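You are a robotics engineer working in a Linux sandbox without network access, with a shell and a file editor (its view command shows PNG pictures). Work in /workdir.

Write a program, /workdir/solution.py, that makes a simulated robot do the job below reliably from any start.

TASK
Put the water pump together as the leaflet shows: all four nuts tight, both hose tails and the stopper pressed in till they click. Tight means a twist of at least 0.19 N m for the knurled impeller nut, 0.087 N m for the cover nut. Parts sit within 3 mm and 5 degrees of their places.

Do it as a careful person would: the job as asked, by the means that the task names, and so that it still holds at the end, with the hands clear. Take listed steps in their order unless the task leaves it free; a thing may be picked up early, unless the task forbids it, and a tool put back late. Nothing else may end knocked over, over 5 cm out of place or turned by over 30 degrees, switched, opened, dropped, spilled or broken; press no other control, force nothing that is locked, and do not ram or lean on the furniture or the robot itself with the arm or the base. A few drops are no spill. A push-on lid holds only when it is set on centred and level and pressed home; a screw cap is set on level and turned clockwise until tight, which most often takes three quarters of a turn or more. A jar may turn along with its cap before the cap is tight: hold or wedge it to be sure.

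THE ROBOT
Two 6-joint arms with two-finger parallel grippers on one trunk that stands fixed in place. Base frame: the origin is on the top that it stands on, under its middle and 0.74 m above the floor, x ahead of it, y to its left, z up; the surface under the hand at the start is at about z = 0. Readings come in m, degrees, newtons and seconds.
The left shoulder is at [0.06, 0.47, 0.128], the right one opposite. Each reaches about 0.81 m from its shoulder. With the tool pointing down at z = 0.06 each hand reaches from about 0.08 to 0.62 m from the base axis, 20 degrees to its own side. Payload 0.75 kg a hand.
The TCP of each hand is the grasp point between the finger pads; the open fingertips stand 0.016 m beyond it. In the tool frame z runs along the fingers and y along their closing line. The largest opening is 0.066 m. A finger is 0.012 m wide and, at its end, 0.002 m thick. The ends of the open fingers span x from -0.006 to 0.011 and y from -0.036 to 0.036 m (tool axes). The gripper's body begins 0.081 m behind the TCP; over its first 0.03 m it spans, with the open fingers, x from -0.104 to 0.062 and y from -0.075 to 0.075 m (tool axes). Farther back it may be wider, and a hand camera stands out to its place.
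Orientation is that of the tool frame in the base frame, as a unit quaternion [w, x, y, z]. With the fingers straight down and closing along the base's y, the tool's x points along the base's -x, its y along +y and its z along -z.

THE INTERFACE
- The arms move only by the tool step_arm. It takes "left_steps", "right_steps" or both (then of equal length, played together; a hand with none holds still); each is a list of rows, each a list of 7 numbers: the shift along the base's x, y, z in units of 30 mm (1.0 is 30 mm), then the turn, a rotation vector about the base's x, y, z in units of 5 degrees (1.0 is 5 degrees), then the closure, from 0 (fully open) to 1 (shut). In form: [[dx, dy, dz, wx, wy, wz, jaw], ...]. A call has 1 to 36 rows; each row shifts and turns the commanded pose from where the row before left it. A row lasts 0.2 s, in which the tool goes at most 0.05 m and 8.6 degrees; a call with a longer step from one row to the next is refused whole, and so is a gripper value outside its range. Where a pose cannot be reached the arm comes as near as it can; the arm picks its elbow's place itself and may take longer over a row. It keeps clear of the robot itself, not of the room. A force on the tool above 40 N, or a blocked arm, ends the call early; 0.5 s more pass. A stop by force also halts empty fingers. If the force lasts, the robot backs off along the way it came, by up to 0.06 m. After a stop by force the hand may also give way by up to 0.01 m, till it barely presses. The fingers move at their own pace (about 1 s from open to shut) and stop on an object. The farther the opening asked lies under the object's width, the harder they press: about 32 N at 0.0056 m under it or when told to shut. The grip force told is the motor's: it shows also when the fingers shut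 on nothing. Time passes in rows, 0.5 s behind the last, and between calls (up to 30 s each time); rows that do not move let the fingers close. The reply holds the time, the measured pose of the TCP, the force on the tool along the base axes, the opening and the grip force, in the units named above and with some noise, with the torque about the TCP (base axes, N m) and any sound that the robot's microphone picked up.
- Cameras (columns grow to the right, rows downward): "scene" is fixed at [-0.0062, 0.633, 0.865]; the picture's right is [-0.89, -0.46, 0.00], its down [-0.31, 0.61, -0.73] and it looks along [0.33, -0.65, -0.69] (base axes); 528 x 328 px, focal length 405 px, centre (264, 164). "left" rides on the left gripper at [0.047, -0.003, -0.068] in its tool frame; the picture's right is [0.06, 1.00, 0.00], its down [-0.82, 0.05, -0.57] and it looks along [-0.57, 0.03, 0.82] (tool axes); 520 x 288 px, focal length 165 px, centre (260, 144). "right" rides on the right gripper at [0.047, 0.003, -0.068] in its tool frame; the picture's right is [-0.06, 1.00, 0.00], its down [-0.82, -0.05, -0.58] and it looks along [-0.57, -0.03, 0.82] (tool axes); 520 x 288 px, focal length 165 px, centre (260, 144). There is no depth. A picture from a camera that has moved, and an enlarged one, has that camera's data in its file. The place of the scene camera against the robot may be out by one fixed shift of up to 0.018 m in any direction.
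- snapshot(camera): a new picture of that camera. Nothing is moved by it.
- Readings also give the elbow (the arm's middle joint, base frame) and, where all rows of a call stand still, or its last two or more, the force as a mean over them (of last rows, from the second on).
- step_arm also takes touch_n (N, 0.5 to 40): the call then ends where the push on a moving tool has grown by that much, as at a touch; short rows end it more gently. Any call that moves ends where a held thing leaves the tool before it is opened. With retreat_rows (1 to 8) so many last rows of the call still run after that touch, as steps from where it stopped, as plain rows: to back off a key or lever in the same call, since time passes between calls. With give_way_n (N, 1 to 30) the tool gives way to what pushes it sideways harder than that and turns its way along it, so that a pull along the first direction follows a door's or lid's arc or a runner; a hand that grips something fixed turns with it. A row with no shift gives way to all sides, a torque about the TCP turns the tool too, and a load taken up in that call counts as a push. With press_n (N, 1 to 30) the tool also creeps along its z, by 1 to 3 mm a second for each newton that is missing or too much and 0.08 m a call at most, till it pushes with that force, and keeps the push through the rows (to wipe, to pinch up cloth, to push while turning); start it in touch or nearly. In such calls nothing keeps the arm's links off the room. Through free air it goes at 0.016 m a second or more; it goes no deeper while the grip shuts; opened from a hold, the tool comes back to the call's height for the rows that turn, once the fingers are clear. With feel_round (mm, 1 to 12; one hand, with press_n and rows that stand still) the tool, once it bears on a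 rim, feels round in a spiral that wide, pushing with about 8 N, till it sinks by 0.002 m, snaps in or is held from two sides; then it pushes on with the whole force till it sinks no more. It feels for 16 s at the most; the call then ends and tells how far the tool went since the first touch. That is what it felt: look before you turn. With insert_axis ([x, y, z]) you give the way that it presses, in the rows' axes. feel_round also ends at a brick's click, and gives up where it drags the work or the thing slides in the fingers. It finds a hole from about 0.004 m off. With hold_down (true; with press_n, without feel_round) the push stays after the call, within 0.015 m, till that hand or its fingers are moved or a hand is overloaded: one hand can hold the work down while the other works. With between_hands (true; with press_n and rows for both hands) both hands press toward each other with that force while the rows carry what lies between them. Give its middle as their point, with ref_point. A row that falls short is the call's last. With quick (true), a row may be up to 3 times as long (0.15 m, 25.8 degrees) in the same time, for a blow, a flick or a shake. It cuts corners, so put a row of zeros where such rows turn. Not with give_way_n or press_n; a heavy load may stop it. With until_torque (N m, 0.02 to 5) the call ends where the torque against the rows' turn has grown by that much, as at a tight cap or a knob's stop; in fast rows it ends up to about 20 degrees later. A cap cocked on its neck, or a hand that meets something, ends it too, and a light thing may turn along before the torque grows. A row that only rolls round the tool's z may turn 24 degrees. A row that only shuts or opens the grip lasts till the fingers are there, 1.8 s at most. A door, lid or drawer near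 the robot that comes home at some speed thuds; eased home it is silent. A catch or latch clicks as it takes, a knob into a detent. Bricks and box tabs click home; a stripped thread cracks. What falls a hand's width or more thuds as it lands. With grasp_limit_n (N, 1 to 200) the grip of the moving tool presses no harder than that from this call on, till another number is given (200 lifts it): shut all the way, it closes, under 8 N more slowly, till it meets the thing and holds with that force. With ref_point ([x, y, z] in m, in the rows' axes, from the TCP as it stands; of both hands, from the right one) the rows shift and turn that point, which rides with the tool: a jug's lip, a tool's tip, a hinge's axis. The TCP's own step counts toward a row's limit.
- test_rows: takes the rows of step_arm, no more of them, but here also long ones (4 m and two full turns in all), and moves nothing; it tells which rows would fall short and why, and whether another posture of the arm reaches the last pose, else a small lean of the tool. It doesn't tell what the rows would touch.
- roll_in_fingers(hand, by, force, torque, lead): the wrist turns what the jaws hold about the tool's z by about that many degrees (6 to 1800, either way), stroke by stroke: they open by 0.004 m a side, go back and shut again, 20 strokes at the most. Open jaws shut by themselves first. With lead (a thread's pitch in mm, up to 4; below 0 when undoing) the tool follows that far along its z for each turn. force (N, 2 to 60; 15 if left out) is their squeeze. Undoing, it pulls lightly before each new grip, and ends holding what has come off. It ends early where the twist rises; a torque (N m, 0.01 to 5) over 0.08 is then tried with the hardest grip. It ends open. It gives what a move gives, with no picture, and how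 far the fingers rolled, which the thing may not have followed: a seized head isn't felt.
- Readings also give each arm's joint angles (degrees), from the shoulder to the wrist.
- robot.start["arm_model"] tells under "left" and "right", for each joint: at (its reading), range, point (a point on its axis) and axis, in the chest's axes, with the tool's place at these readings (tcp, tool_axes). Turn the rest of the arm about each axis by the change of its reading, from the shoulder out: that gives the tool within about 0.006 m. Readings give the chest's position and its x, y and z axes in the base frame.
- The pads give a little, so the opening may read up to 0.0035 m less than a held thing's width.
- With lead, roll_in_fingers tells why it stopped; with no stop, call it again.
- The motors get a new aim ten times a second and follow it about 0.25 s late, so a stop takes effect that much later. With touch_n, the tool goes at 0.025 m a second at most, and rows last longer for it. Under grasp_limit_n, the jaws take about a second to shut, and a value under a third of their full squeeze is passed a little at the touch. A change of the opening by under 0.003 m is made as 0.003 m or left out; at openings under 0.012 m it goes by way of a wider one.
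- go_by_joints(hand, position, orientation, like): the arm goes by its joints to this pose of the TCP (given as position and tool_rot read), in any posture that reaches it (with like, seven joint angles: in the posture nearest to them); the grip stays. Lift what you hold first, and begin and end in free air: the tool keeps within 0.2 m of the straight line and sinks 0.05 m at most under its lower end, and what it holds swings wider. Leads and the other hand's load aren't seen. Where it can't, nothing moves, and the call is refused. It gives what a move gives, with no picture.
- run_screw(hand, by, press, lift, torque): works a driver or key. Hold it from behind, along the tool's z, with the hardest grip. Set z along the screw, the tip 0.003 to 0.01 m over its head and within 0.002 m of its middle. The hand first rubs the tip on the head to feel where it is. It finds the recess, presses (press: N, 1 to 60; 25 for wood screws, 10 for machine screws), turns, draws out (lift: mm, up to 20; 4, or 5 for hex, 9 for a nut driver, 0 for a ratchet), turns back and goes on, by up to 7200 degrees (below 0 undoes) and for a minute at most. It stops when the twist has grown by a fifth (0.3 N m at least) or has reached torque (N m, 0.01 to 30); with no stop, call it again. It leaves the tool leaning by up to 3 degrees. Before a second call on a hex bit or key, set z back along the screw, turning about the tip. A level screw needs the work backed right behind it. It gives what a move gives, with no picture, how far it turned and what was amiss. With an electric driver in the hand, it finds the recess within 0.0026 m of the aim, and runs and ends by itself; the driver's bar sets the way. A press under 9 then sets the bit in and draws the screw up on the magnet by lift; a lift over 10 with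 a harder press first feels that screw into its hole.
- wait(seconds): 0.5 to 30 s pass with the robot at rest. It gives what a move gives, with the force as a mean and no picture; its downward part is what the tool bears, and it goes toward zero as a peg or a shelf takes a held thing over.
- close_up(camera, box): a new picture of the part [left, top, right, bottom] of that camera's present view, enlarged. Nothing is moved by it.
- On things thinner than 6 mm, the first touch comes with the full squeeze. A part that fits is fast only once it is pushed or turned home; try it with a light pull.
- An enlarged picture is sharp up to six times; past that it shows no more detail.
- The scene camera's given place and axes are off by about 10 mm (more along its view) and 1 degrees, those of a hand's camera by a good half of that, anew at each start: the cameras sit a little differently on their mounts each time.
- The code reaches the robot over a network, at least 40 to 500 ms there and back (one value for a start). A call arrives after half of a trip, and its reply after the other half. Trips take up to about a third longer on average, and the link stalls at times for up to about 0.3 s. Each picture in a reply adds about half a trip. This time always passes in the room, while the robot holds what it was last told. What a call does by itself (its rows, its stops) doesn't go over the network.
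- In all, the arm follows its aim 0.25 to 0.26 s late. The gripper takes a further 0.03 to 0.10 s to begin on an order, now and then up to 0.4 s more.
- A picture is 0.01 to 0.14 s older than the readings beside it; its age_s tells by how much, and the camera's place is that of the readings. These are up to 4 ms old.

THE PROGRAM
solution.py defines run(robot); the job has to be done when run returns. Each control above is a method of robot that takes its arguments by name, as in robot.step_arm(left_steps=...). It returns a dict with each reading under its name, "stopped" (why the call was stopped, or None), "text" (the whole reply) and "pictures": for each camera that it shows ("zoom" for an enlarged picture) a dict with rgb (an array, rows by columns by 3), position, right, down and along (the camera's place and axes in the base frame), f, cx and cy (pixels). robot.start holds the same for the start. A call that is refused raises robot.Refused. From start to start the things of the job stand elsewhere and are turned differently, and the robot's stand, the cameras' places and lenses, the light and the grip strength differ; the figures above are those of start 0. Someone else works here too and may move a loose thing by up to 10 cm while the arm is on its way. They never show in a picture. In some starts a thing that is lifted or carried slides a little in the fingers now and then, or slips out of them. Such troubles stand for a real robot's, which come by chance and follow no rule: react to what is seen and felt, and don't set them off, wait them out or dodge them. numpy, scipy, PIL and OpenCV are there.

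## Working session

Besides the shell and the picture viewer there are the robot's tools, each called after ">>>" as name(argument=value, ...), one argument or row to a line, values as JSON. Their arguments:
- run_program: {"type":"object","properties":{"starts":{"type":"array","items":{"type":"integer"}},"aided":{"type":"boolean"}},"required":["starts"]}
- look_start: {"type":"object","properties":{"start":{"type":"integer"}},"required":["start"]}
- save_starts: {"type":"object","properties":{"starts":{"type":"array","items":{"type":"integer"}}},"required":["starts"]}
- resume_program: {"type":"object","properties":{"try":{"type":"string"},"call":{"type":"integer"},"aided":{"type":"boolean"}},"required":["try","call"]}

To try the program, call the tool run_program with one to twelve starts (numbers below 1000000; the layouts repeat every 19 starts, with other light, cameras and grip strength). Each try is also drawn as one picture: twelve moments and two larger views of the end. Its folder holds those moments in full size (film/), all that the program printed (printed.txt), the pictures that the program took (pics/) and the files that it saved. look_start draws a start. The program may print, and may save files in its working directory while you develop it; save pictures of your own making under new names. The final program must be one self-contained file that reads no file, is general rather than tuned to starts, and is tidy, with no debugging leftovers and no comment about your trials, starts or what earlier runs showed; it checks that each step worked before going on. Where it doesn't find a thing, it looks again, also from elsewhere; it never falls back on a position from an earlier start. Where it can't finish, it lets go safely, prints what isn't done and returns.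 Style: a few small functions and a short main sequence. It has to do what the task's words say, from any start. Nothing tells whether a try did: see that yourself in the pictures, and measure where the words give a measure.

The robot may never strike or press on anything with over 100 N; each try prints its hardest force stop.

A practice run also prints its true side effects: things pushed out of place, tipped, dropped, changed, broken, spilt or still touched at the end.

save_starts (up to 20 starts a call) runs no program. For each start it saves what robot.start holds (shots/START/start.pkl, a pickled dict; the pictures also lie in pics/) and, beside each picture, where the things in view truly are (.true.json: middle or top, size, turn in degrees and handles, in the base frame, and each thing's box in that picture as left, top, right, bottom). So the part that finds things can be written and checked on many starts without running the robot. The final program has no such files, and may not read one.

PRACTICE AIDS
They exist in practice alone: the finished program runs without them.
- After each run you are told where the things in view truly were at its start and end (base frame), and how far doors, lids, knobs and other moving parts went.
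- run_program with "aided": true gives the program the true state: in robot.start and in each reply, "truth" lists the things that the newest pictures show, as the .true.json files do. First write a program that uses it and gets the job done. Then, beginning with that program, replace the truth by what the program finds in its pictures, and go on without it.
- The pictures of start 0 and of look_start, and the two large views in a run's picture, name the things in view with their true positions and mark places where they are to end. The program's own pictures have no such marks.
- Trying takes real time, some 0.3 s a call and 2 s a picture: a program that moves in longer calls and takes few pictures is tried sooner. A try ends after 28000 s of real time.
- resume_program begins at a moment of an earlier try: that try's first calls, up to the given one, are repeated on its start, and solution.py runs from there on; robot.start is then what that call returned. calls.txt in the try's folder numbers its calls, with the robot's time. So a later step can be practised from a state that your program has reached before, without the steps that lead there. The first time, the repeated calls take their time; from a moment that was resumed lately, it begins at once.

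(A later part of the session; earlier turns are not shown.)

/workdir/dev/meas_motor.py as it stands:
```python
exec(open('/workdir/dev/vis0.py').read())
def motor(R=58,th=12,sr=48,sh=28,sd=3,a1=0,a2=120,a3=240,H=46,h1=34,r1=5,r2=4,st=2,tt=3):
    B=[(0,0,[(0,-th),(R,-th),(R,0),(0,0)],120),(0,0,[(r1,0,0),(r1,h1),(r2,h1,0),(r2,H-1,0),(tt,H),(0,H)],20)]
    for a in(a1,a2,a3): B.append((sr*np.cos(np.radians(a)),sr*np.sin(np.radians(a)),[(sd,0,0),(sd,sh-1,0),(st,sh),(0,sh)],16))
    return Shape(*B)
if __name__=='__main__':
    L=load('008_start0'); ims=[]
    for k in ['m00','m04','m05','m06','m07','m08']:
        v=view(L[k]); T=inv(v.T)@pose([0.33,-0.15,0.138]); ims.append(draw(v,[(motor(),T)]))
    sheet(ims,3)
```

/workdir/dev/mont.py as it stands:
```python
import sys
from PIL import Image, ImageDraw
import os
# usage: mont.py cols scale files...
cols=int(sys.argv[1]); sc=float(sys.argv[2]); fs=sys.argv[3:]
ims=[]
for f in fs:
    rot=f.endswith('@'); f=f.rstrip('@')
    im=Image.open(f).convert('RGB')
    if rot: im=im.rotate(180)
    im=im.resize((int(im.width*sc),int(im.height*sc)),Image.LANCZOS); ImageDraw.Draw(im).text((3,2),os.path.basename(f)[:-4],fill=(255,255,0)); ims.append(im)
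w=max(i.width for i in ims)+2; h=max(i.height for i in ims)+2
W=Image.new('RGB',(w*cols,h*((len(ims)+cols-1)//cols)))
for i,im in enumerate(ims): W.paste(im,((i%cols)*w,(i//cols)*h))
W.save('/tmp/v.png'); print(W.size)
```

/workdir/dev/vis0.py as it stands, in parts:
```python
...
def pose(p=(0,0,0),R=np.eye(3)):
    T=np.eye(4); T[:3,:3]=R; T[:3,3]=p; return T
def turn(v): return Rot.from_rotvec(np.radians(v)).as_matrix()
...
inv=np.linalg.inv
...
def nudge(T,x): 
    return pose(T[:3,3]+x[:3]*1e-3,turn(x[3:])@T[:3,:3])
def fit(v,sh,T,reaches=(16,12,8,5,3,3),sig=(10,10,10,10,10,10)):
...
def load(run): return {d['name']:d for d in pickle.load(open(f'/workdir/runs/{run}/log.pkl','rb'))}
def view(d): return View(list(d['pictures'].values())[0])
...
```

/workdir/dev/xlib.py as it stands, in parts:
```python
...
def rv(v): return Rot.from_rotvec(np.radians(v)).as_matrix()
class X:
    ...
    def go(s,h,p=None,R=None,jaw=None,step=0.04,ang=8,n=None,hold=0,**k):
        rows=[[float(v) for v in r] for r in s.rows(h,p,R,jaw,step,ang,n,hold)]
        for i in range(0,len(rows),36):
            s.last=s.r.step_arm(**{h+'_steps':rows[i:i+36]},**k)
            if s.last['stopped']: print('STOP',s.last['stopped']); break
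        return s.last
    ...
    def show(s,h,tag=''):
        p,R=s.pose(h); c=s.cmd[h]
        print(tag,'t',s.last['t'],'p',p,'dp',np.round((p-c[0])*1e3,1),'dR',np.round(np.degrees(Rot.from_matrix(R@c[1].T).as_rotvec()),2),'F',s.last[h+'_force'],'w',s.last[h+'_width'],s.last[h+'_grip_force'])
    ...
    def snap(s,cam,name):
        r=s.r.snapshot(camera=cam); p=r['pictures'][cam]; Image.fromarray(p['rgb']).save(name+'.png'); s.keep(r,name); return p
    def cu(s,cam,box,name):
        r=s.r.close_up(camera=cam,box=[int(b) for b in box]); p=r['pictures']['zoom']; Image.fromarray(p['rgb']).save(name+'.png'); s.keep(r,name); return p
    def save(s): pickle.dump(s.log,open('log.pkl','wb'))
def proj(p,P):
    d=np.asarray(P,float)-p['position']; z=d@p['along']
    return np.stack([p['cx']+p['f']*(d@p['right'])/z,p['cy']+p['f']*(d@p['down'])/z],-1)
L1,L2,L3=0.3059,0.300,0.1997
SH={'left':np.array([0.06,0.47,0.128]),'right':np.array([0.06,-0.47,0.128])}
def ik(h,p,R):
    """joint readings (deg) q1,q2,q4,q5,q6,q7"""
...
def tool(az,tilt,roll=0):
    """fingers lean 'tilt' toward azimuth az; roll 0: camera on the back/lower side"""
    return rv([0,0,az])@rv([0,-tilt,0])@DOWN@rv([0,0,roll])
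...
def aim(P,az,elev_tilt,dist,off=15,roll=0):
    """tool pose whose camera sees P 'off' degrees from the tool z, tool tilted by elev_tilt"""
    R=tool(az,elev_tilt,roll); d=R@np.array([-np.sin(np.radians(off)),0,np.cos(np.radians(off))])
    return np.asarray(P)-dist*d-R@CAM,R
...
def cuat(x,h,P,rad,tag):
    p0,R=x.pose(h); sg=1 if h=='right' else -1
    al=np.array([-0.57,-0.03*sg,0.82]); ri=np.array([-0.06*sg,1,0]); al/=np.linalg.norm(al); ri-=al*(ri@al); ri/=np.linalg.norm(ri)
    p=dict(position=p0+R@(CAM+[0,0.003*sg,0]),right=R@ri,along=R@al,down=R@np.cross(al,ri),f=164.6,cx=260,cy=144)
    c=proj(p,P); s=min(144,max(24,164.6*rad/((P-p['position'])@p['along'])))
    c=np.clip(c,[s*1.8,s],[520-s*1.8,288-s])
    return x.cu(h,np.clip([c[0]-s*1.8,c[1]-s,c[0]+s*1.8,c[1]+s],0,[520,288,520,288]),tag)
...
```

View /tmp/v.png

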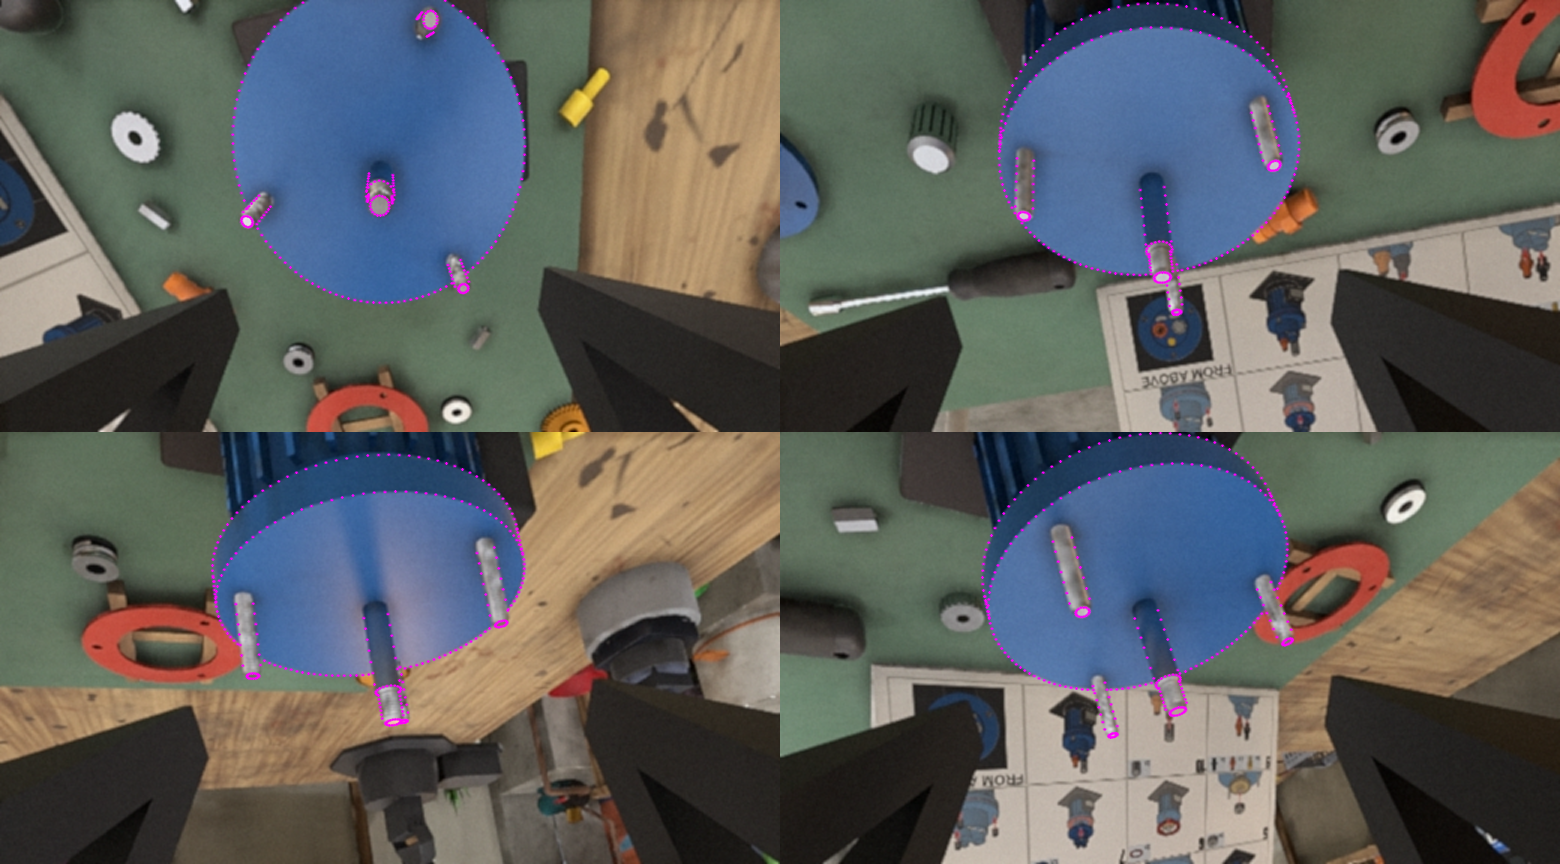

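```bash
cd /workdir; cat > /tmp/t.py <<'E'
exec(open('/workdir/dev/meas_motor.py').read().split("if __name__")[0])
np.set_printoptions(precision=2,suppress=True,linewidth=160)
rng=np.random.default_rng(0)
def multi(v,sh,T,n=12,s=(5,5,5,2,2,2)):
    res=[fit(v,sh,nudge(T,rng.normal(size=6)*s*(i>0)),sig=(10,10,10,3,3,3)) for i in range(n)]
    return max(res,key=lambda r:r[1])
sh=motor(th=12.2,sr=49,sh=30,sd=2.93,H=47,h1=34.6,r1=4.8)
def qR(q): return Rot.from_quat([q[1],q[2],q[3],q[0]]).as_matrix()
out={}
for run,h,M in [('008_start0','right',[0.33,-0.15,0.137]),('008_start9','left',[0.33,0.15,0.137])]:
    L=load(run); out[run]=[]
    for k,d in L.items():
        v=view(d); T,sc,rms=multi(v,sh,inv(v.T)@pose(M),20)
        if sc<0.7: T,sc,rms=multi(v,sh,T,40,(4,4,4,4,4,4))
        C=pose(M)@inv(T); r=d['last']; G=pose(r[h+'_position'],qR(r[h+'_tool_rot']))
        Gt=C@inv(v.T)@G
        out[run].append(dict(k=k,C=C,Cr=v.T,G=G,q=r[h+'_joint angles'],cmd=d['cmd'][h],sc=sc,F=r[h+'_force'],Tq=r[h+'_torque'],h=h))
        if run=='008_start0' or k[0]=='m' and int(k[1:])<8: print(k,'%.2f'%sc,'base',(Gt[:3,3]-G[:3,3])*1e3,np.degrees(Rot.from_matrix(Gt[:3,:3]@G[:3,:3].T).as_rotvec()),'tool',G[:3,:3].T@(Gt[:3,3]-G[:3,3])*1e3,np.degrees(Rot.from_matrix(G[:3,:3].T@Gt[:3,:3]).as_rotvec()))
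pickle.dump(out,open('/workdir/dev/armerr.pkl','wb'))
print(L['m00'].keys())
E
python3 /tmp/t.py
```

```text
m00 0.81 base [-3.66  4.34 -2.59] [0.35 0.65 2.05] tool [-3.62  4.3   2.7 ] [-0.72 -0.19 -2.05]
m01 0.90 base [-3.45  4.42 -2.73] [0.51 0.61 2.  ] tool [-3.29  4.5   2.8 ] [-0.7  -0.27 -2.02]
m02 0.85 base [-0.51  5.48 -2.82] [1.01 0.34 2.03] tool [-2.68  4.78  2.85] [-1.02 -0.27 -2.03]
m03 0.89 base [-5.32  0.97 -2.99] [-0.31  0.47  2.07] tool [-3.7   3.84  3.12] [-0.59  0.05 -2.06]
m04 0.84 base [-5.13  2.98 -1.4 ] [ 0.1  -0.49  2.19] tool [-3.64  3.84  3.03] [-0.44  0.01 -2.2 ]
m05 0.92 base [3.58 5.26 0.46] [-0.01  0.06  2.07] tool [-2.43  5.76  1.29] [-1.02  0.19 -1.79]
m06 0.85 base [-4.51  3.18  0.04] [ 0.39 -0.86  2.43] tool [-3.11  2.86  3.56] [-1.01  0.32 -2.38]
m07 0.93 base [ 0.65  5.85 -2.05] [0.88 0.11 2.17] tool [-2.65  5.07  2.49] [-1.08 -0.19 -2.07]
m08 0.84 base [0.77 6.57 2.26] [ 0.14 -0.89  2.1 ] tool [-3.77  5.64  1.72] [-1.09 -0.3  -1.99]
m09 0.93 base [0.56 6.87 0.16] [0.14 0.11 2.14] tool [-3.95  5.47  1.44] [-1.11 -0.11 -1.83]
m10 0.95 base [ 0.76  6.81 -0.28] [-0.05  0.37  2.02] tool [-3.97  5.44  1.3 ] [-1.04  0.01 -1.77]
m11 0.88 base [0.4  7.13 0.07] [-0.47  0.2   1.85] tool [-4.06  5.72  1.34] [-0.92 -0.01 -1.68]
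m12 0.87 base [-0.96  7.    0.3 ] [-0.28 -0.21  2.24] tool [-4.74  4.79  2.13] [-0.98 -0.17 -2.04]
m13 0.90 base [ 2.06  5.15 -2.11] [ 1.   -0.06  2.16] tool [-2.24  4.97  2.34] [-1.16 -0.11 -2.07]
m14 0.88 base [1.9  6.97 0.88] [-0.44  0.1   2.02] tool [-3.53  6.25  1.21] [-1.05  0.01 -1.78]
m15 0.88 base [-4.43  4.62 -0.87] [ 0.38 -0.25  2.33] tool [-3.73  4.39  2.93] [-0.53 -0.02 -2.32]
m16 0.85 base [-0.54  6.39  2.29] [ 0.01 -1.29  2.2 ] tool [-4.05  4.92  2.39] [-0.84 -0.17 -2.41]
m17 0.92 base [0.18 6.38 0.2 ] [ 0.43 -0.31  2.32] tool [-3.49  5.01  1.88] [-1.08 -0.25 -2.1 ]
m18 0.84 base [-4.14  4.33 -0.19] [-0.48 -1.01  1.98] tool [-3.92  3.74  2.57] [-0.61  0.13 -2.19]
m19 0.82 base [-5.04  2.92 -2.76] [0.1  0.52 2.04] tool [-3.46  4.57  2.96] [-0.53 -0.1  -2.04]
m20 0.88 base [3.35 5.78 1.91] [-0.54 -0.17  1.78] tool [-1.7   6.66  1.03] [-0.87  0.13 -1.65]
m21 0.91 base [2.96 5.68 1.55] [-0.12 -0.39  2.19] tool [-2.22  6.1   1.15] [-1.19  0.05 -1.88]
s00 0.93 base [-0.99  6.36 -0.92] [0.46 0.15 2.17] tool [-3.83  4.83  2.05] [-0.96 -0.22 -2.  ]
s01 0.89 base [-1.07  6.23 -0.89] [0.46 0.13 2.19] tool [-3.7   4.81  1.99] [-0.95 -0.24 -2.02]
s02 0.88 base [-1.33  6.2  -1.22] [0.43 0.16 2.25] tool [-3.43  4.98  2.27] [-0.97 -0.19 -2.07]
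s03 0.87 base [-1.06  6.41 -1.2 ] [0.39 0.17 2.19] tool [-3.76  4.9   2.33] [-0.93 -0.16 -2.02]
s04 0.86 base [-0.92  6.38 -1.18] [0.44 0.11 2.23] tool [-3.82  4.78  2.34] [-0.94 -0.23 -2.06]
s05 0.87 base [-0.9   6.17 -1.26] [0.47 0.14 2.25] tool [-3.66  4.62  2.37] [-0.99 -0.23 -2.07]
s06 0.88 base [-1.04  6.29 -1.2 ] [0.48 0.2  2.11] tool [-3.7   4.81  2.31] [-0.99 -0.2  -1.93]
s07 0.90 base [-1.24  6.22 -1.23] [0.46 0.13 2.21] tool [-3.52  4.91  2.27] [-0.93 -0.23 -2.05]
s08 0.91 base [-1.09  6.44 -1.15] [0.47 0.19 2.21] tool [-3.79  4.94  2.26] [-0.98 -0.19 -2.03]
s09 0.93 base [-0.95  6.12 -1.13] [0.48 0.2  2.3 ] tool [-3.66  4.62  2.21] [-1.02 -0.19 -2.12]
s10 0.90 base [-0.93  6.18 -1.15] [0.41 0.16 2.27] tool [-3.68  4.66  2.27] [-0.96 -0.17 -2.09]
s11 0.90 base [-0.95  6.14 -1.16] [0.42 0.14 2.32] tool [-3.64  4.65  2.27] [-0.97 -0.18 -2.15]
s12 0.89 base [-0.98  6.44 -1.03] [0.48 0.22 2.22] tool [-3.88  4.86  2.18] [-1.03 -0.18 -2.03]
s13 0.90 base [-1.07  6.29 -1.02] [0.44 0.16 2.3 ] tool [-3.74  4.84  2.09] [-0.96 -0.2  -2.13]
s14 0.90 base [-1.13  6.23 -1.18] [0.43 0.16 2.19] tool [-3.64  4.83  2.2 ] [-0.92 -0.19 -2.03]
s15 0.92 base [-1.19  6.22 -1.18] [0.47 0.17 2.24] tool [-3.59  4.89  2.18] [-0.96 -0.22 -2.07]
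s16 0.93 base [-0.91  6.23 -1.25] [0.45 0.2  2.21] tool [-3.78  4.67  2.25] [-0.94 -0.18 -2.05]
s17 0.92 base [-1.32  6.2  -1.29] [0.5  0.22 2.21] tool [-3.49  4.97  2.24] [-0.99 -0.21 -2.04]
s18 0.92 base [-1.15  6.32 -1.3 ] [0.44 0.19 2.21] tool [-3.66  4.92  2.3 ] [-0.94 -0.18 -2.04]
s19 0.93 base [-1.06  6.41 -1.06] [0.46 0.17 2.15] tool [-3.83  4.91  2.13] [-0.94 -0.21 -1.98]
s20 0.92 base [-1.12  6.39 -1.35] [0.43 0.14 2.22] tool [-3.7   4.94  2.4 ] [-0.91 -0.2  -2.07]
s21 0.93 base [-0.93  6.36 -1.02] [0.47 0.19 2.24] tool [-3.88  4.78  2.1 ] [-0.98 -0.2  -2.07]
m00 0.93 base [-5.47  1.86  1.49] [-1.52  1.23  3.23] tool [ 5.79  0.02 -1.44] [ 1.86  0.69 -3.21]
m01 0.97 base [-5.56  2.02  1.68] [-1.39  1.25  3.16] tool [ 5.91 -0.65 -1.58] [ 1.85  0.52 -3.12]
m02 0.93 base [-2.01  2.96  1.38] [-1.3   1.06  2.91] tool [ 3.54 -0.61 -1.34] [ 1.52 -0.77 -2.89]
m03 0.89 base [-7.07 -0.96  1.41] [-1.61  1.24  2.9 ] tool [ 6.87  1.96 -1.39] [ 0.98  1.83 -2.86]
m04 0.95 base [-8.76  0.61 -2.88] [-2.31  1.72  2.87] tool [ 8.92  2.26 -0.9 ] [ 0.61  1.95 -3.52]
m05 0.91 base [3.64 2.09 2.94] [-1.51  1.62  3.6 ] tool [ 1.3   2.89 -4.03] [-0.95 -1.8  -3.7 ]
m06 0.91 base [-8.26  3.12 -6.97] [-2.18  1.39  2.4 ] tool [10.54  3.93  0.23] [-0.19  2.11 -2.82]
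m07 0.95 base [-1.14  2.59  1.48] [-1.51  1.3   3.17] tool [ 2.62 -0.49 -1.75] [ 1.3  -1.15 -3.32]
dict_keys(['stopped', 'text', '1.67 times; it has an f, cx and cy of its own', 'truth', 'pictures', 'name', 'cmd', 'last'])
```

```bash
cd /workdir; cat > /tmp/t.py <<'E'
exec(open('/workdir/dev/vis0.py').read()); exec(open('/workdir/dev/xlib.py').read())
from scipy.optimize import least_squares
np.set_printoptions(precision=2,suppress=True,linewidth=160)
out=pickle.load(open('/workdir/dev/armerr.pkl','rb'))
def axes(h,G):
    q,_=ik(h,G[:3,3],G[:3,:3]); s=-1 if h=='left' else 1
    a=s*q[0]; l=q[1]+11.3; b=q[2]-11.3
    A=Rot.from_euler('ZY',[a,l],degrees=True).as_matrix(); F=A@turn([0,b-90,0]); E=SH[h]+L1*A[:,2]; W=E+L2*F[:,0]
    F2=F@turn([s*q[3],0,0])
    ax=np.array([[0,0,1],A[:,1],A[:,1],F[:,0],F2[:,1],G[:3,2]]); pt=np.array([SH[h],SH[h],E,W,W,W])
    J=np.c_[np.cross(ax,G[:3,3]-pt),ax].T
    masses=[(0.8,(SH[h]+E)/2,2),(0.7,(E+W)/2,3),(0.9,W+0.08*G[:3,2]-0.01*G[:3,0],6)]
    tau=np.array([sum(m*np.cross(c-pt[j],[0,0,-9.8])@ax[j] for m,c,n in masses if j<n) for j in range(6)])
    return J,tau,q
for run,D in out.items():
    D=[d for d in D if d['k'][0]=='m']
    for name in ['cam+base','cam+joint','cam+joint+base','cam+joint+flex','cam+joint+base+flex','cam+joint+gain+base']:
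        A=[];y=[]
        for d in D:
            G=d['G']; J,tau,q=axes(d['h'],G); Gt=d['C']@inv(d['Cr'])@G; R=G[:3,:3]
            e=np.r_[(Gt[:3,3]-G[:3,3])*1e3,np.degrees(Rot.from_matrix(Gt[:3,:3]@R.T).as_rotvec())]
            J=J*np.r_[[17.45]*3,[1]*3][:,None]
            B=[np.block([[R,np.zeros((3,3))],[np.zeros((3,3)),R]])]
            if 'joint' in name: B.append(J[:,:5])
            if 'base' in name: B.append(np.eye(6)[:,:3] if 'joint' in name else np.eye(6))
            if 'flex' in name: B.append((J*tau)[:,1:5])
            if 'gain' in name: B.append((J*q/100))
            A.append(np.hstack(B)); y.append(e)
        A=np.vstack(A); y=np.hstack(y); w=np.tile([1,1,1,3,3,3],len(D))
        x=np.linalg.lstsq(np.vstack([A*w[:,None],np.eye(A.shape[1])*0.02]),np.r_[y*w,np.zeros(A.shape[1])],rcond=None)[0]; r=(y-A@x).reshape(-1,6)
        print(run,name,'rms',r.std(0),'\n     ',x)
E
python3 /tmp/t.py; cp /tmp/t.py dev/armfit.py
```

```text
008_start0 cam+base rms [0.36 0.51 0.8  0.11 0.11 0.13] 
      [-2.56  4.08  2.43 -0.89  0.28 -2.09 -0.25  1.4   0.54  0.35 -0.26 -0.05]
008_start0 cam+joint rms [0.32 0.35 0.53 0.08 0.11 0.13] 
      [-2.12  4.07  3.38 -0.84  0.1  -1.87  0.18  0.07 -0.35 -0.05  0.  ]
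008_start0 cam+joint+base rms [0.23 0.3  0.27 0.08 0.09 0.1 ] 
      [-2.74  3.68  3.02 -0.95  0.16 -2.13 -0.11  0.21 -0.72 -0.05  0.16 -2.52  0.38 -1.82]
008_start0 cam+joint+flex rms [0.29 0.4  0.32 0.1  0.08 0.12] 
      [-2.33  4.15  3.73 -0.83 -0.   -1.89  0.17 -0.21 -0.61 -0.05  0.08  0.06  0.06  0.39  0.24]
008_start0 cam+joint+base+flex rms [0.22 0.28 0.26 0.08 0.09 0.1 ] 
      [-2.67  3.74  3.38 -0.94  0.12 -2.13 -0.1   0.07 -1.17 -0.05  0.15 -2.37  0.38 -1.31  0.03  0.13  0.12  0.06]
008_start0 cam+joint+gain+base rms [0.21 0.26 0.29 0.07 0.08 0.09] 
      [-2.55  3.74  2.28 -0.95  0.19 -2.14  0.19  0.36 -0.77 -0.05  0.05 -2.92 -0.18 -2.09 -0.6  -0.13 -0.07  0.03  0.01 -0.12]
008_start9 cam+base rms [1.37 0.93 2.8  0.24 0.33 0.78] 
      [ 3.88  3.96 -4.64 -0.54  0.19 -1.55 -2.46 -2.15 -2.19 -1.93  1.57  1.52]
008_start9 cam+joint rms [0.38 0.84 0.7  0.08 0.07 0.64] 
      [ 4.65  2.43 -3.02 -0.21  0.15 -2.78  0.55 -0.29  0.54 -2.04 -0.73]
008_start9 cam+joint+base rms [0.17 0.63 0.18 0.06 0.08 0.64] 
      [ 4.04  2.44 -2.06 -0.17  0.17 -2.72  0.63  0.16  0.05 -2.03 -0.72 -2.6   2.05  0.61]
008_start9 cam+joint+flex rms [0.36 0.79 0.5  0.09 0.09 0.64] 
      [ 4.54  2.42 -3.12 -0.2   0.13 -2.79  0.55 -0.33  2.48 -2.04 -0.79  0.   -0.5   0.1   0.32]
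008_start9 cam+joint+base+flex rms [0.17 0.59 0.14 0.07 0.07 0.64] 
      [ 3.87  2.36 -2.07 -0.2   0.19 -2.73  0.6   0.45  0.17 -2.03 -0.74 -2.87  2.71  0.51 -0.04 -0.06 -0.1   0.06]
008_start9 cam+joint+gain+base rms [0.26 0.57 0.17 0.06 0.1  0.61] 
      [ 3.73  2.34 -3.94 -0.19  0.26 -2.75  0.51  0.1  -0.26 -2.01 -0.32 -2.3   1.9  -4.16  0.2  -0.43 -0.2  -0.07  0.02  0.55]
```

```bash
cd /workdir; cat > /tmp/t.py <<'E'
exec(open('/workdir/dev/armfit.py').read().split("for run,D")[0])
for run,D in out.items():
    print(run); prev=None; X=[];Y=[]
    for d in D:
        h=d['h']; G=d['G']; J,tau,q=axes(h,G); qc=ik(h,d['cmd'][0],d['cmd'][1])[0]; s=np.array([-1,1,1,-1,1,-1]) if h=='left' else np.ones(6)
        t=J.T@np.r_[d['F'],d['Tq']]
        X.append((qc-q)*s); Y.append(t)
        if prev is not None and (run=='008_start0' and (d['k'][0]=='s' or int(d['k'][1:])<12)): print(d['k'],'moved',np.round((q-prev)*s,1),'lag',(qc-q)*s,'tau',t)
        prev=q
    X=np.array(X);Y=np.array(Y); print([np.polyfit(X[:,j],Y[:,j],1) for j in range(6)], [round(np.corrcoef(X[:,j],Y[:,j])[0,1],2) for j in range(6)])
E
python3 /tmp/t.py
```

```text
008_start0
m01 moved [-1.6 -3.6  1.  -0.2  4.   5.1] lag [ 0.31 -1.12  0.45 -1.   -0.65  0.45] tau [ 0.39 -0.37 -3.24  0.31 -2.54 -0.06]
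m02 moved [  1.3   4.5 -11.9  -0.4   6.1  40.3] lag [ 0.39  0.79 -1.03 -0.61  0.2   0.32] tau [ 0.17  1.2   3.17  0.14  2.   -0.03]
m03 moved [ -0.7   0.7   0.    0.4   0.4 -89.5] lag [ 0.3  -0.86  1.82 -0.97 -2.11  0.05] tau [0.25 0.35 1.38 0.14 0.86 0.01]
m04 moved [-16.1 -14.9  30.7  22.  -23.7  -3.7] lag [ 0.41 -1.81  1.13 -0.49 -1.89 -0.12] tau [-0.28 -0.52 -3.5   0.56 -2.08  0.04]
m05 moved [ 42.2  -4.4   6.8 -52.8  -1.9 163.7] lag [-0.41  0.97 -1.08  0.24  0.    0.04] tau [-0.7   0.67  3.07  0.65  1.6  -0.01]
m06 moved [ -60.8   13.3   -4.8   72.6   12.1 -182.3] lag [ 0.4  -0.19  0.11 -0.43 -1.77 -0.33] tau [ 1.23  0.3   2.68 -0.58  1.54  0.06]
m07 moved [ 37.4  -5.7 -12.7 -44.5  -2.  124.6] lag [ 0.27  1.43 -1.67 -0.26  0.6   0.12] tau [-0.3   1.32  3.5  -0.    1.81  0.01]
m08 moved [  0.8 -32.2  49.2  -1.5 -50.2  -0.6] lag [ 0.94  0.18  0.03 -1.82 -0.66  1.82] tau [-0.04  0.03 -2.65  0.   -1.42  0.05]
m09 moved [ 11.2  11.7 -16.4 -14.   23.1   6.1] lag [ 0.17  1.69 -1.17 -0.6  -0.07  0.82] tau [-0.6   0.89  3.4   0.23  1.63 -0.01]
m10 moved [ 8.8  1.7 -5.7 -7.1 10.9  7.7] lag [-0.16  1.44 -0.77 -0.5  -0.27  0.55] tau [-0.7   0.72  2.91  0.37  1.36 -0.03]
m11 moved [  3.    0.    7.9 -12.5 -11.1   7.6] lag [-0.21  1.48 -0.26 -0.7  -0.26  0.78] tau [-0.03 -0.94 -1.57 -0.39 -0.47  0.04]
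s00 moved [-25.2   6.5 -14.4  35.9   7.2 -93. ] lag [ 0.66  1.42 -1.4  -1.04  0.06  0.82] tau [ 0.16  0.92  3.26 -0.03  1.64 -0.03]
s01 moved [-0.2  0.4 -0.5  0.1  0.1 -0.2] lag [ 0.48  1.37 -1.36 -1.04 -0.04  0.64] tau [ 0.04  0.83  3.42 -0.12  1.83 -0.01]
s02 moved [-0.5  0.2 -0.2  0.2 -0.2 -0.6] lag [ 0.55  1.5  -1.61 -1.15  0.23  0.89] tau [0.17 0.82 2.95 0.04 1.49 0.05]
s03 moved [-0.3  0.5 -0.8  0.   0.4 -0.2] lag [ 0.43  1.37 -1.27 -1.05 -0.13  0.74] tau [0.27 0.85 3.07 0.06 1.65 0.03]
s04 moved [-0.  -0.  -0.   0.1 -0.1 -0. ] lag [ 0.82  1.01 -0.83 -1.22 -0.06  1.16] tau [-0.14  0.13  1.27 -0.09  0.67 -0.03]
s05 moved [ 0.5  0.1 -0.1 -0.1  0.1  0.5] lag [ 0.75  0.56 -0.3  -1.24 -0.25  1.09] tau [-0.16  0.02 -0.22 -0.06 -0.28  0.  ]
s06 moved [ 0.4 -0.1  0.4 -0.  -0.1  0.5] lag [ 0.73  0.28 -0.3  -1.33 -0.17  1.03] tau [-0.34 -1.18 -2.8  -0.08 -1.27 -0.01]
s07 moved [ 0.3  0.1  0.2 -0.   0.1  0.3] lag [ 0.8  -0.14 -0.11 -1.39 -0.29  1.12] tau [-0.63 -0.63 -3.17 -0.22 -1.91 -0.01]
s08 moved [ 0.4 -0.   0.  -0.1 -0.   0.4] lag [ 0.78  0.3  -0.61 -1.39 -0.23  1.09] tau [-0.59  0.05 -1.53 -0.2  -1.05  0.03]
s09 moved [ 0.3  0.  -0.  -0.1  0.   0.2] lag [ 0.79  0.73 -1.1  -1.41 -0.17  1.21] tau [ 0.08  1.07  2.66  0.05  1.36 -0.03]
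s10 moved [ 0.5 -0.1 -0.4 -0.2 -0.2  0.6] lag [ 0.63  1.24 -1.2  -1.31  0.06  0.94] tau [-0.37  0.86  2.99 -0.14  1.62  0.01]
s11 moved [0. 0. 0. 0. 0. 0.] lag [ 0.32  0.8  -0.7  -1.23 -0.01  0.61] tau [0.28 0.18 0.69 0.18 0.39 0.02]
s12 moved [-0.5  0.1  0.   0.   0.2 -0.5] lag [ 0.48  0.28 -0.21 -1.16 -0.29  0.76] tau [ 0.17 -0.65 -2.41  0.07 -1.33 -0.  ]
s13 moved [-0.2 -0.1  0.7 -0.  -0.2 -0.2] lag [ 0.32 -0.06 -0.39 -1.05 -0.17  0.59] tau [-0.01 -0.3  -2.96 -0.02 -1.86  0.02]
s14 moved [-0.4 -0.1  0.4  0.2  0.1 -0.5] lag [ 0.4  -0.35 -0.36 -1.12 -0.29  0.79] tau [-0.02 -0.73 -3.4  -0.01 -1.86  0.02]
s15 moved [-0.1 -0.1  0.1 -0.1  0.1  0. ] lag [ 0.46 -0.25 -1.01 -1.02  0.2   0.79] tau [-0.09  0.66 -0.81 -0.12 -1.07 -0.01]
s16 moved [-0.   0.  -0.2  0.   0.8 -0. ] lag [ 0.48 -0.29 -1.36 -1.05 -0.03  0.8 ] tau [ 0.34  2.11  1.75  0.14 -0.05  0.01]
s17 moved [-0.1 -0.  -0.6  0.1  0.5 -0.1] lag [ 0.54 -0.22 -1.35 -1.12  0.05  0.86] tau [ 0.52  2.4   2.19  0.15  0.12 -0.02]
s18 moved [-0.  -0.   0.  -0.1 -0.2  0.1] lag [ 0.55 -0.22 -0.78 -1.02 -0.31  0.75] tau [-0.02  0.19 -1.75 -0.01 -1.15  0.04]
s19 moved [-0.   0.  -0.   0.1 -0.4 -0. ] lag [ 0.58 -0.23 -0.2  -1.09 -0.48  0.8 ] tau [-0.15 -0.49 -3.18 -0.1  -1.83 -0.  ]
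s20 moved [-0.  -0.1  0.7  0.  -0.7 -0. ] lag [ 0.6  -0.18 -0.33 -1.1  -0.39  0.83] tau [-0.03 -0.71 -3.45 -0.   -1.9   0.01]
s21 moved [-0.  -0.   0.6  0.  -0.6 -0. ] lag [ 0.61 -0.17 -0.32 -1.11 -0.41  0.85] tau [ 0.19 -0.37 -3.04  0.07 -1.76 -0.01]
[array([0.  , 0.01]), array([0.33, 0.12]), array([-2.08, -0.96]), array([0.09, 0.11]), array([0.46, 0.2 ]), array([-0., -0.])] [np.float64(0.0), np.float64(0.3), np.float64(-0.55), np.float64(0.2), np.float64(0.2), np.float64(-0.05)]
008_start9
[array([0.06, 0.05]), array([0.29, 0.25]), array([-4.15,  0.19]), array([-0.03,  0.05]), array([0.98, 0.77]), array([-0.02, -0.01])] [np.float64(0.03), np.float64(0.24), np.float64(-0.78), np.float64(-0.04), np.float64(0.27), np.float64(-0.24)]
```

```bash
cd /workdir; cat > dev/e5.py <<'E'
def run(robot):
    x=X(robot); sp=robot.start['pictures']['scene']; h='left'
    P=sp['position']+0.42*sp['along']; al=sp['along']; z=-sp['right']
    def look(name,s):
        p,R=x.pose(h); u=proj(sp,p+R@[0,0,-s[1]]); x.cu('scene',np.clip([u[0]-s[0]*1.6,u[1]-s[0],u[0]+s[0]*1.6,u[1]+s[0]],0,[528,328,528,328]),name)
    x.go(h,[0.3,0.47,0.42],tool(0,45)); 
    z=np.array([0.89,0.456,0]); P=P+0.04*z
    R=np.c_[np.cross(-al,z),-al,z]; print(ik(h,P,R))
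    r=robot.go_by_joints(hand=h,position=P.tolist(),orientation=np.roll(Rot.from_matrix(R).as_quat(),1).tolist()); x.last=r; x.cmd[h][:2]=x.pose(h); print(r['text'][:60],r['stopped'])
    x.go(h,P,R,jaw=0.85,hold=5); look('fy',(40,0.03)); look('gy',(120,0.07))
    R2=R@rv([0,0,-90]) if abs(ik(h,P,R@rv([0,0,-90]))[0][5])<abs(ik(h,P,R@rv([0,0,90]))[0][5]) else R@rv([0,0,90])
    x.go(h,P,R2,hold=2); look('fx',(40,0.03)); look('gx',(120,0.07)); x.show(h)
    h='right'; C=np.array([0.364,-0.424,0.045])
    x.go(h,[0.3,-0.42,0.25],tool(0,0)); k=0
    for az,tl,d in [(0,0,0.17),(-70,25,0.18),(-30,40,0.18),(20,15,0.16),(70,30,0.18),(110,20,0.18),(60,48,0.2)]:
        p,R=aim(C,az,tl,d,12); 
        if ik(h,p,R) is None: continue
        x.go(h,p,R,hold=2); cuat(x,h,C,0.075,f'c{k}'); cuat(x,h,C+[0,0,0.025],0.04,f'd{k}'); k+=1
    x.go(h,[0.3,-0.3,0.2],tool(0,0)); x.go(h,[0.42,-0.45,0.12],tool(-50,0))
    for j in [0,0.2,0.4,0.6,0.8,0.9]:
        x.go(h,jaw=j,hold=5); x.snap(h,f'j{int(j*100):02d}'); x.cu(h,[170,80,350,180],f'k{int(j*100):02d}')
    x.save()
E
cat dev/xlib.py dev/e5.py > solution.py
```

```text
(no output)
```

>>> run_program(
  starts=[0],
)

```text
start 0: the program crashed; ended at 2 s after 2 calls; force stops 0; side effects: none; picture: runs/009_start0/film.png
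truly, at the start (base frame, m): ceramic seal ring middle [0.312, 0.094, 0.016], turned -84.0 degrees; sprung shaft seal middle [0.438, 0.002, 0.019], turned -85.0 degrees; brass impeller middle [0.202, 0.141, 0.019], turned 12.0 degrees; pump gasket middle [0.4, 0.095, 0.026], turned -90.0 degrees; pump cover middle [0.364, -0.424, 0.046], turned -46.0 degrees; inlet strainer middle [0.369, -0.277, 0.028], turned 25.0 degrees; knurled impeller nut middle [0.48, -0.179, 0.018], turned 180.0 degrees; cover nut middle [0.282, 0.016, 0.017], turned -177.0 degrees; cover nut middle [0.422, -0.238, 0.017], turned -177.0 degrees; cover nut middle [0.495, -0.133, 0.017], turned -176.0 degrees; black hose tail middle [0.17, -0.347, 0.014], turned 62.0 degrees; orange hose tail middle [0.491, -0.069, 0.026], turned 33.0 degrees; priming stopper middle [0.203, -0.145, 0.019], turned 133.0 degrees; pump motor middle [0.33, -0.15, 0.098], turned -90.0 degrees; pump work board middle [0.475, -0.15, 0.006], turned -90.0 degrees; nut driver middle [0.5, -0.35, 0.027], turned -90.0 degrees
truly, at the end (base frame, m): ceramic seal ring middle [0.312, 0.094, 0.016], turned -84.0 degrees; sprung shaft seal middle [0.438, 0.002, 0.019], turned -85.0 degrees; brass impeller middle [0.202, 0.141, 0.019], turned 12.0 degrees; pump gasket middle [0.4, 0.095, 0.026], turned -90.0 degrees; pump cover middle [0.364, -0.424, 0.046], turned -46.0 degrees; inlet strainer middle [0.369, -0.277, 0.028], turned 25.0 degrees; knurled impeller nut middle [0.48, -0.179, 0.018], turned 180.0 degrees; cover nut middle [0.282, 0.016, 0.017], turned -177.0 degrees; cover nut middle [0.422, -0.238, 0.017], turned -177.0 degrees; cover nut middle [0.495, -0.133, 0.017], turned -176.0 degrees; black hose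 tail middle [0.17, -0.347, 0.014], turned 62.0 degrees; orange hose tail middle [0.491, -0.069, 0.026], turned 33.0 degrees; priming stopper middle [0.203, -0.145, 0.019], turned 133.0 degrees; pump motor middle [0.33, -0.15, 0.098], turned -90.0 degrees; pump work board middle [0.475, -0.15, 0.006], turned -90.0 degrees; nut driver middle [0.5, -0.35, 0.027], turned -90.0 degrees
(array([ 110.77572964,  -23.62666213,   83.61031595, -118.97411753,
        129.97919954,    5.93680592]), np.float64(0.4892295530362409))
Traceback (most recent call last):
  File "solution.py", line 88, in run
    r=robot.go_by_joints(hand=h,position=P.tolist(),orientation=np.roll(Rot.from_matrix(R).as_quat(),1).tolist()); x.last=r; x.cmd[h][:2]=x.pose(h); print(r['text'][:60],r['stopped'])
Refused: it found no way there; nothing moved
```

```bash
cd /workdir/runs/009_start0; python3 ../../dev/mont.py 3 1 f?.png g?.png j60.png k60.png
```

```text
Traceback (most recent call last):
  File "/workdir/runs/009_start0/../../dev/mont.py", line 9, in <module>
    im=Image.open(f).convert('RGB')
       ~~~~~~~~~~^^^
FileNotFoundError: [Errno 2] No such file or directory: 'f?.png'
```

View /tmp/v.png

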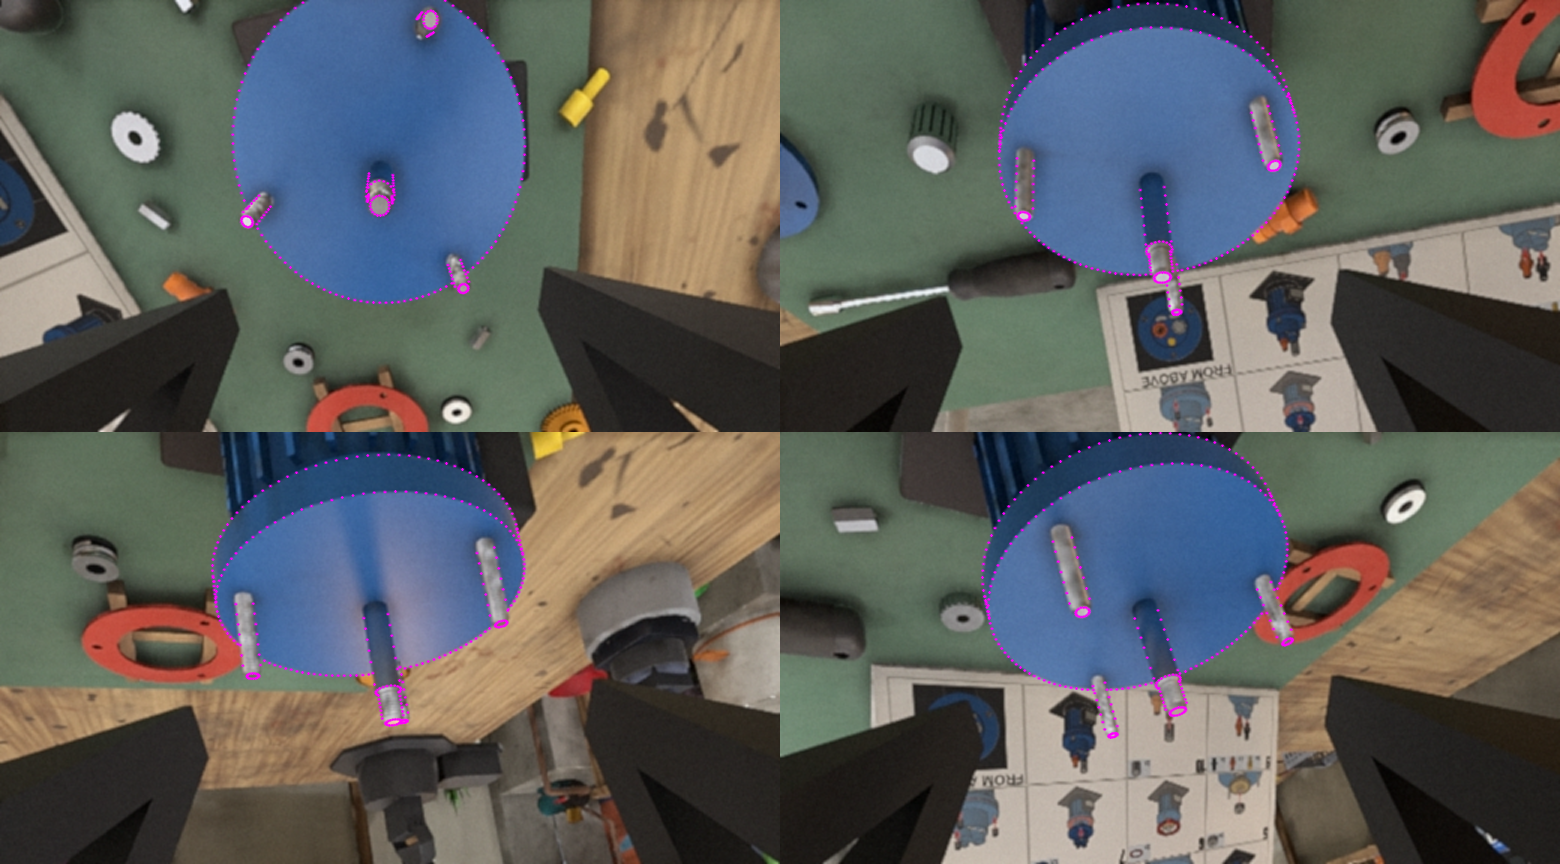

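```bash
cd /workdir; python3 - <<'E'
s=open('dev/e5.py').read()
a=s.index("    x.go(h,[0.3,0.47,0.42]"); b=s.index("    R2=R@")
s=s[:a]+'''    P=sp['position']+0.5*sp['along']; best=None
    for t in range(0,360,10):
      for sg in(1,-1):
        z=np.cos(np.radians(t))*sp['right']+np.sin(np.radians(t))*sp['down']; R=Rot.from_matrix(np.c_[np.cross(sg*al,z),sg*al,z]).as_matrix(); q=ik(h,P+0.03*z,R)
        if q is None or q[1]>0.59: continue
        c=max(abs(q[0][3]),abs(q[0][4]),abs(q[0][5])*0.7)
        if best is None or c<best[0]: best=(c,P+0.03*z,R,q)
    _,P,R,q=best; print(q)
    x.go(h,[0.3,0.3,0.4],tool(-30,30))
    r=robot.go_by_joints(hand=h,position=P.tolist(),orientation=np.roll(Rot.from_matrix(R).as_quat(),1).tolist()); x.last=r; x.cmd[h][:2]=x.pose(h)
    x.go(h,P,R,jaw=0.85,hold=5); look('fy',(40,0.03)); look('gy',(100,0.07))
'''+s[b:].replace('120,0.07','100,0.07')
open('dev/e5.py','w').write(s)
E
cat dev/xlib.py dev/e5.py > solution.py; python3 - <<'E'
exec(open('/workdir/dev/xlib.py').read())
sp=pickle.load(open('/workdir/shots/0/start.pkl','rb'))['pictures']['scene']; al=sp['along']; P=sp['position']+0.5*sp['along']
for t in range(0,360,20):
      for sg in(1,-1):
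        z=np.cos(np.radians(t))*sp['right']+np.sin(np.radians(t))*sp['down']; R=Rot.from_matrix(np.c_[np.cross(sg*al,z),sg*al,z]).as_matrix(); q=ik('left',P+0.03*z,R)
        if q and sg==1 and q[0][4]<126: print(t,np.round(q[0]),round(q[1],3))
E
```

```text
200 [ 107.  -28.  107. -112.  115. -155.] 0.408
220 [ 108.  -38.  120. -120.  100. -155.] 0.354
240 [ 101.  -48.  130. -128.   76. -151.] 0.308
260 [  74.  -57.  136. -153.   41. -119.] 0.283
280 [ 32. -54. 135. 141.  53. -39.] 0.286
300 [ 14. -44. 128. 129.  86. -24.] 0.317
320 [ 11. -33. 117. 121. 106. -23.] 0.365
340 [ 13. -24. 104. 114. 121. -23.] 0.42
```

>>> run_program(
  starts=[0],
)

```text
start 0: the program crashed; ended at 2 s after 2 calls; force stops 0; side effects: none; picture: runs/010_start0/film.png
truly, at the start (base frame, m): ceramic seal ring middle [0.312, 0.094, 0.016], turned -84.0 degrees; sprung shaft seal middle [0.438, 0.002, 0.019], turned -85.0 degrees; brass impeller middle [0.202, 0.141, 0.019], turned 12.0 degrees; pump gasket middle [0.4, 0.095, 0.026], turned -90.0 degrees; pump cover middle [0.364, -0.424, 0.046], turned -46.0 degrees; inlet strainer middle [0.369, -0.277, 0.028], turned 25.0 degrees; knurled impeller nut middle [0.48, -0.179, 0.018], turned 180.0 degrees; cover nut middle [0.282, 0.016, 0.017], turned -177.0 degrees; cover nut middle [0.422, -0.238, 0.017], turned -177.0 degrees; cover nut middle [0.495, -0.133, 0.017], turned -176.0 degrees; black hose tail middle [0.17, -0.347, 0.014], turned 62.0 degrees; orange hose tail middle [0.491, -0.069, 0.026], turned 33.0 degrees; priming stopper middle [0.203, -0.145, 0.019], turned 133.0 degrees; pump motor middle [0.33, -0.15, 0.098], turned -90.0 degrees; pump work board middle [0.475, -0.15, 0.006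], turned -90.0 degrees; nut driver middle [0.5, -0.35, 0.027], turned -90.0 degrees
truly, at the end (base frame, m): ceramic seal ring middle [0.312, 0.094, 0.016], turned -84.0 degrees; sprung shaft seal middle [0.438, 0.002, 0.019], turned -85.0 degrees; brass impeller middle [0.202, 0.141, 0.019], turned 12.0 degrees; pump gasket middle [0.4, 0.095, 0.026], turned -90.0 degrees; pump cover middle [0.364, -0.424, 0.046], turned -46.0 degrees; inlet strainer middle [0.369, -0.277, 0.028], turned 25.0 degrees; knurled impeller nut middle [0.48, -0.179, 0.018], turned 180.0 degrees; cover nut middle [0.282, 0.016, 0.017], turned -177.0 degrees; cover nut middle [0.422, -0.238, 0.017], turned -177.0 degrees; cover nut middle [0.495, -0.133, 0.017], turned -176.0 degrees; black hose tail middle [0.17, -0.347, 0.014], turned 62.0 degrees; orange hose tail middle [0.491, -0.069, 0.026], turned 33.0 degrees; priming stopper middle [0.203, -0.145, 0.019], turned 133.0 degrees; pump motor middle [0.33, -0.15, 0.098], turned -90.0 degrees; pump work board middle [0.475, -0.15, 0.006], turned -90.0 degrees; nut driver middle [0.5, -0.35, 0.027], turned -90.0 degrees
(array([ 106.9527395 ,  -27.85354453,  106.59187715, -112.01060017,
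        115.28871537, -155.23723933]), np.float64(0.40822422988737583))
Traceback (most recent call last):
  File "solution.py", line 94, in run
    r=robot.go_by_joints(hand=h,position=P.tolist(),orientation=np.roll(Rot.from_matrix(R).as_quat(),1).tolist()); x.last=r; x.cmd[h][:2]=x.pose(h)
Refused: it found no way there; nothing moved
```

```bash
cd /workdir/runs/010_start0; python3 ../../dev/mont.py 3 1 f?.png g?.png j60.png k60.png
```

```text
Traceback (most recent call last):
  File "/workdir/runs/010_start0/../../dev/mont.py", line 9, in <module>
    im=Image.open(f).convert('RGB')
       ~~~~~~~~~~^^^
FileNotFoundError: [Errno 2] No such file or directory: 'f?.png'
```

```bash
cd /workdir; python3 - <<'E'
s=open('dev/e5.py').read()
a=s.index("    x=X(robot)"); b=s.index("    h='right'; C=")
s=s[:a]+'''    x=X(robot); P=np.array([0.28,-0.14,0.30])
    x.go('right',P,tool(0,0),jaw=0.85,hold=2)
    x.go('left',[0.28,0.0,0.31],tool(-90,60),hold=2)
    for n,az in(('y',0),('x',90)):
        x.go('right',P,tool(az,0),hold=2); p=x.pose('right')[0]
        cuat(x,'left',p+[0,0,0.015],0.035,'f'+n); cuat(x,'left',p+[0,0,0.05],0.075,'g'+n)
    x.go('right',jaw=0)
'''+s[b:]
open('dev/e5.py','w').write(s)
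E
cat dev/xlib.py dev/e5.py > solution.py
```

```text
(no output)
```

>>> run_program(
  starts=[0],
)

```text
start 0: the program ran to its end; ended at 58 s after 51 calls; force stops 0; side effects: none; picture: runs/011_start0/film.png
truly, at the start (base frame, m): ceramic seal ring middle [0.312, 0.094, 0.016], turned -84.0 degrees; sprung shaft seal middle [0.438, 0.002, 0.019], turned -85.0 degrees; brass impeller middle [0.202, 0.141, 0.019], turned 12.0 degrees; pump gasket middle [0.4, 0.095, 0.026], turned -90.0 degrees; pump cover middle [0.364, -0.424, 0.046], turned -46.0 degrees; inlet strainer middle [0.369, -0.277, 0.028], turned 25.0 degrees; knurled impeller nut middle [0.48, -0.179, 0.018], turned 180.0 degrees; cover nut middle [0.282, 0.016, 0.017], turned -177.0 degrees; cover nut middle [0.422, -0.238, 0.017], turned -177.0 degrees; cover nut middle [0.495, -0.133, 0.017], turned -176.0 degrees; black hose tail middle [0.17, -0.347, 0.014], turned 62.0 degrees; orange hose tail middle [0.491, -0.069, 0.026], turned 33.0 degrees; priming stopper middle [0.203, -0.145, 0.019], turned 133.0 degrees; pump motor middle [0.33, -0.15, 0.098], turned -90.0 degrees; pump work board middle [0.475, -0.15, 0.006], turned -90.0 degrees; nut driver middle [0.5, -0.35, 0.027], turned -90.0 degrees
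truly, at the end (base frame, m): ceramic seal ring middle [0.312, 0.094, 0.016], turned -84.0 degrees; sprung shaft seal middle [0.438, 0.002, 0.019], turned -85.0 degrees; pump gasket middle [0.4, 0.095, 0.026], turned -90.0 degrees; pump cover middle [0.364, -0.424, 0.046], turned -46.0 degrees; cover nut middle [0.282, 0.016, 0.017], turned -177.0 degrees; cover nut middle [0.495, -0.133, 0.017], turned -176.0 degrees; black hose tail middle [0.17, -0.347, 0.014], turned 62.0 degrees; orange hose tail middle [0.491, -0.069, 0.026], turned 33.0 degrees; priming stopper middle [0.203, -0.145, 0.019], turned 133.0 degrees; nut driver middle [0.5, -0.35, 0.027], turned -90.0 degrees; pump motor middle [0.33, -0.15, 0.098], turned -90.0 degrees; gasket rest middle [0.4, 0.095, 0.018], turned -90.0 degrees; pump work board middle [0.475, -0.15, 0.006], turned -90.0 degrees; pump leaflet middle [0.644, -0.02, 0.145], turned -90.0 degrees
```

```bash
cd /workdir/runs/011_start0; python3 ../../dev/mont.py 3 1 f?.png@ 2>/dev/null; python3 ../../dev/mont.py 3 1 fy.png@ fx.png@ gy.png@ gx.png@ j60.png k60.png
```

```text
(1566, 580)
```

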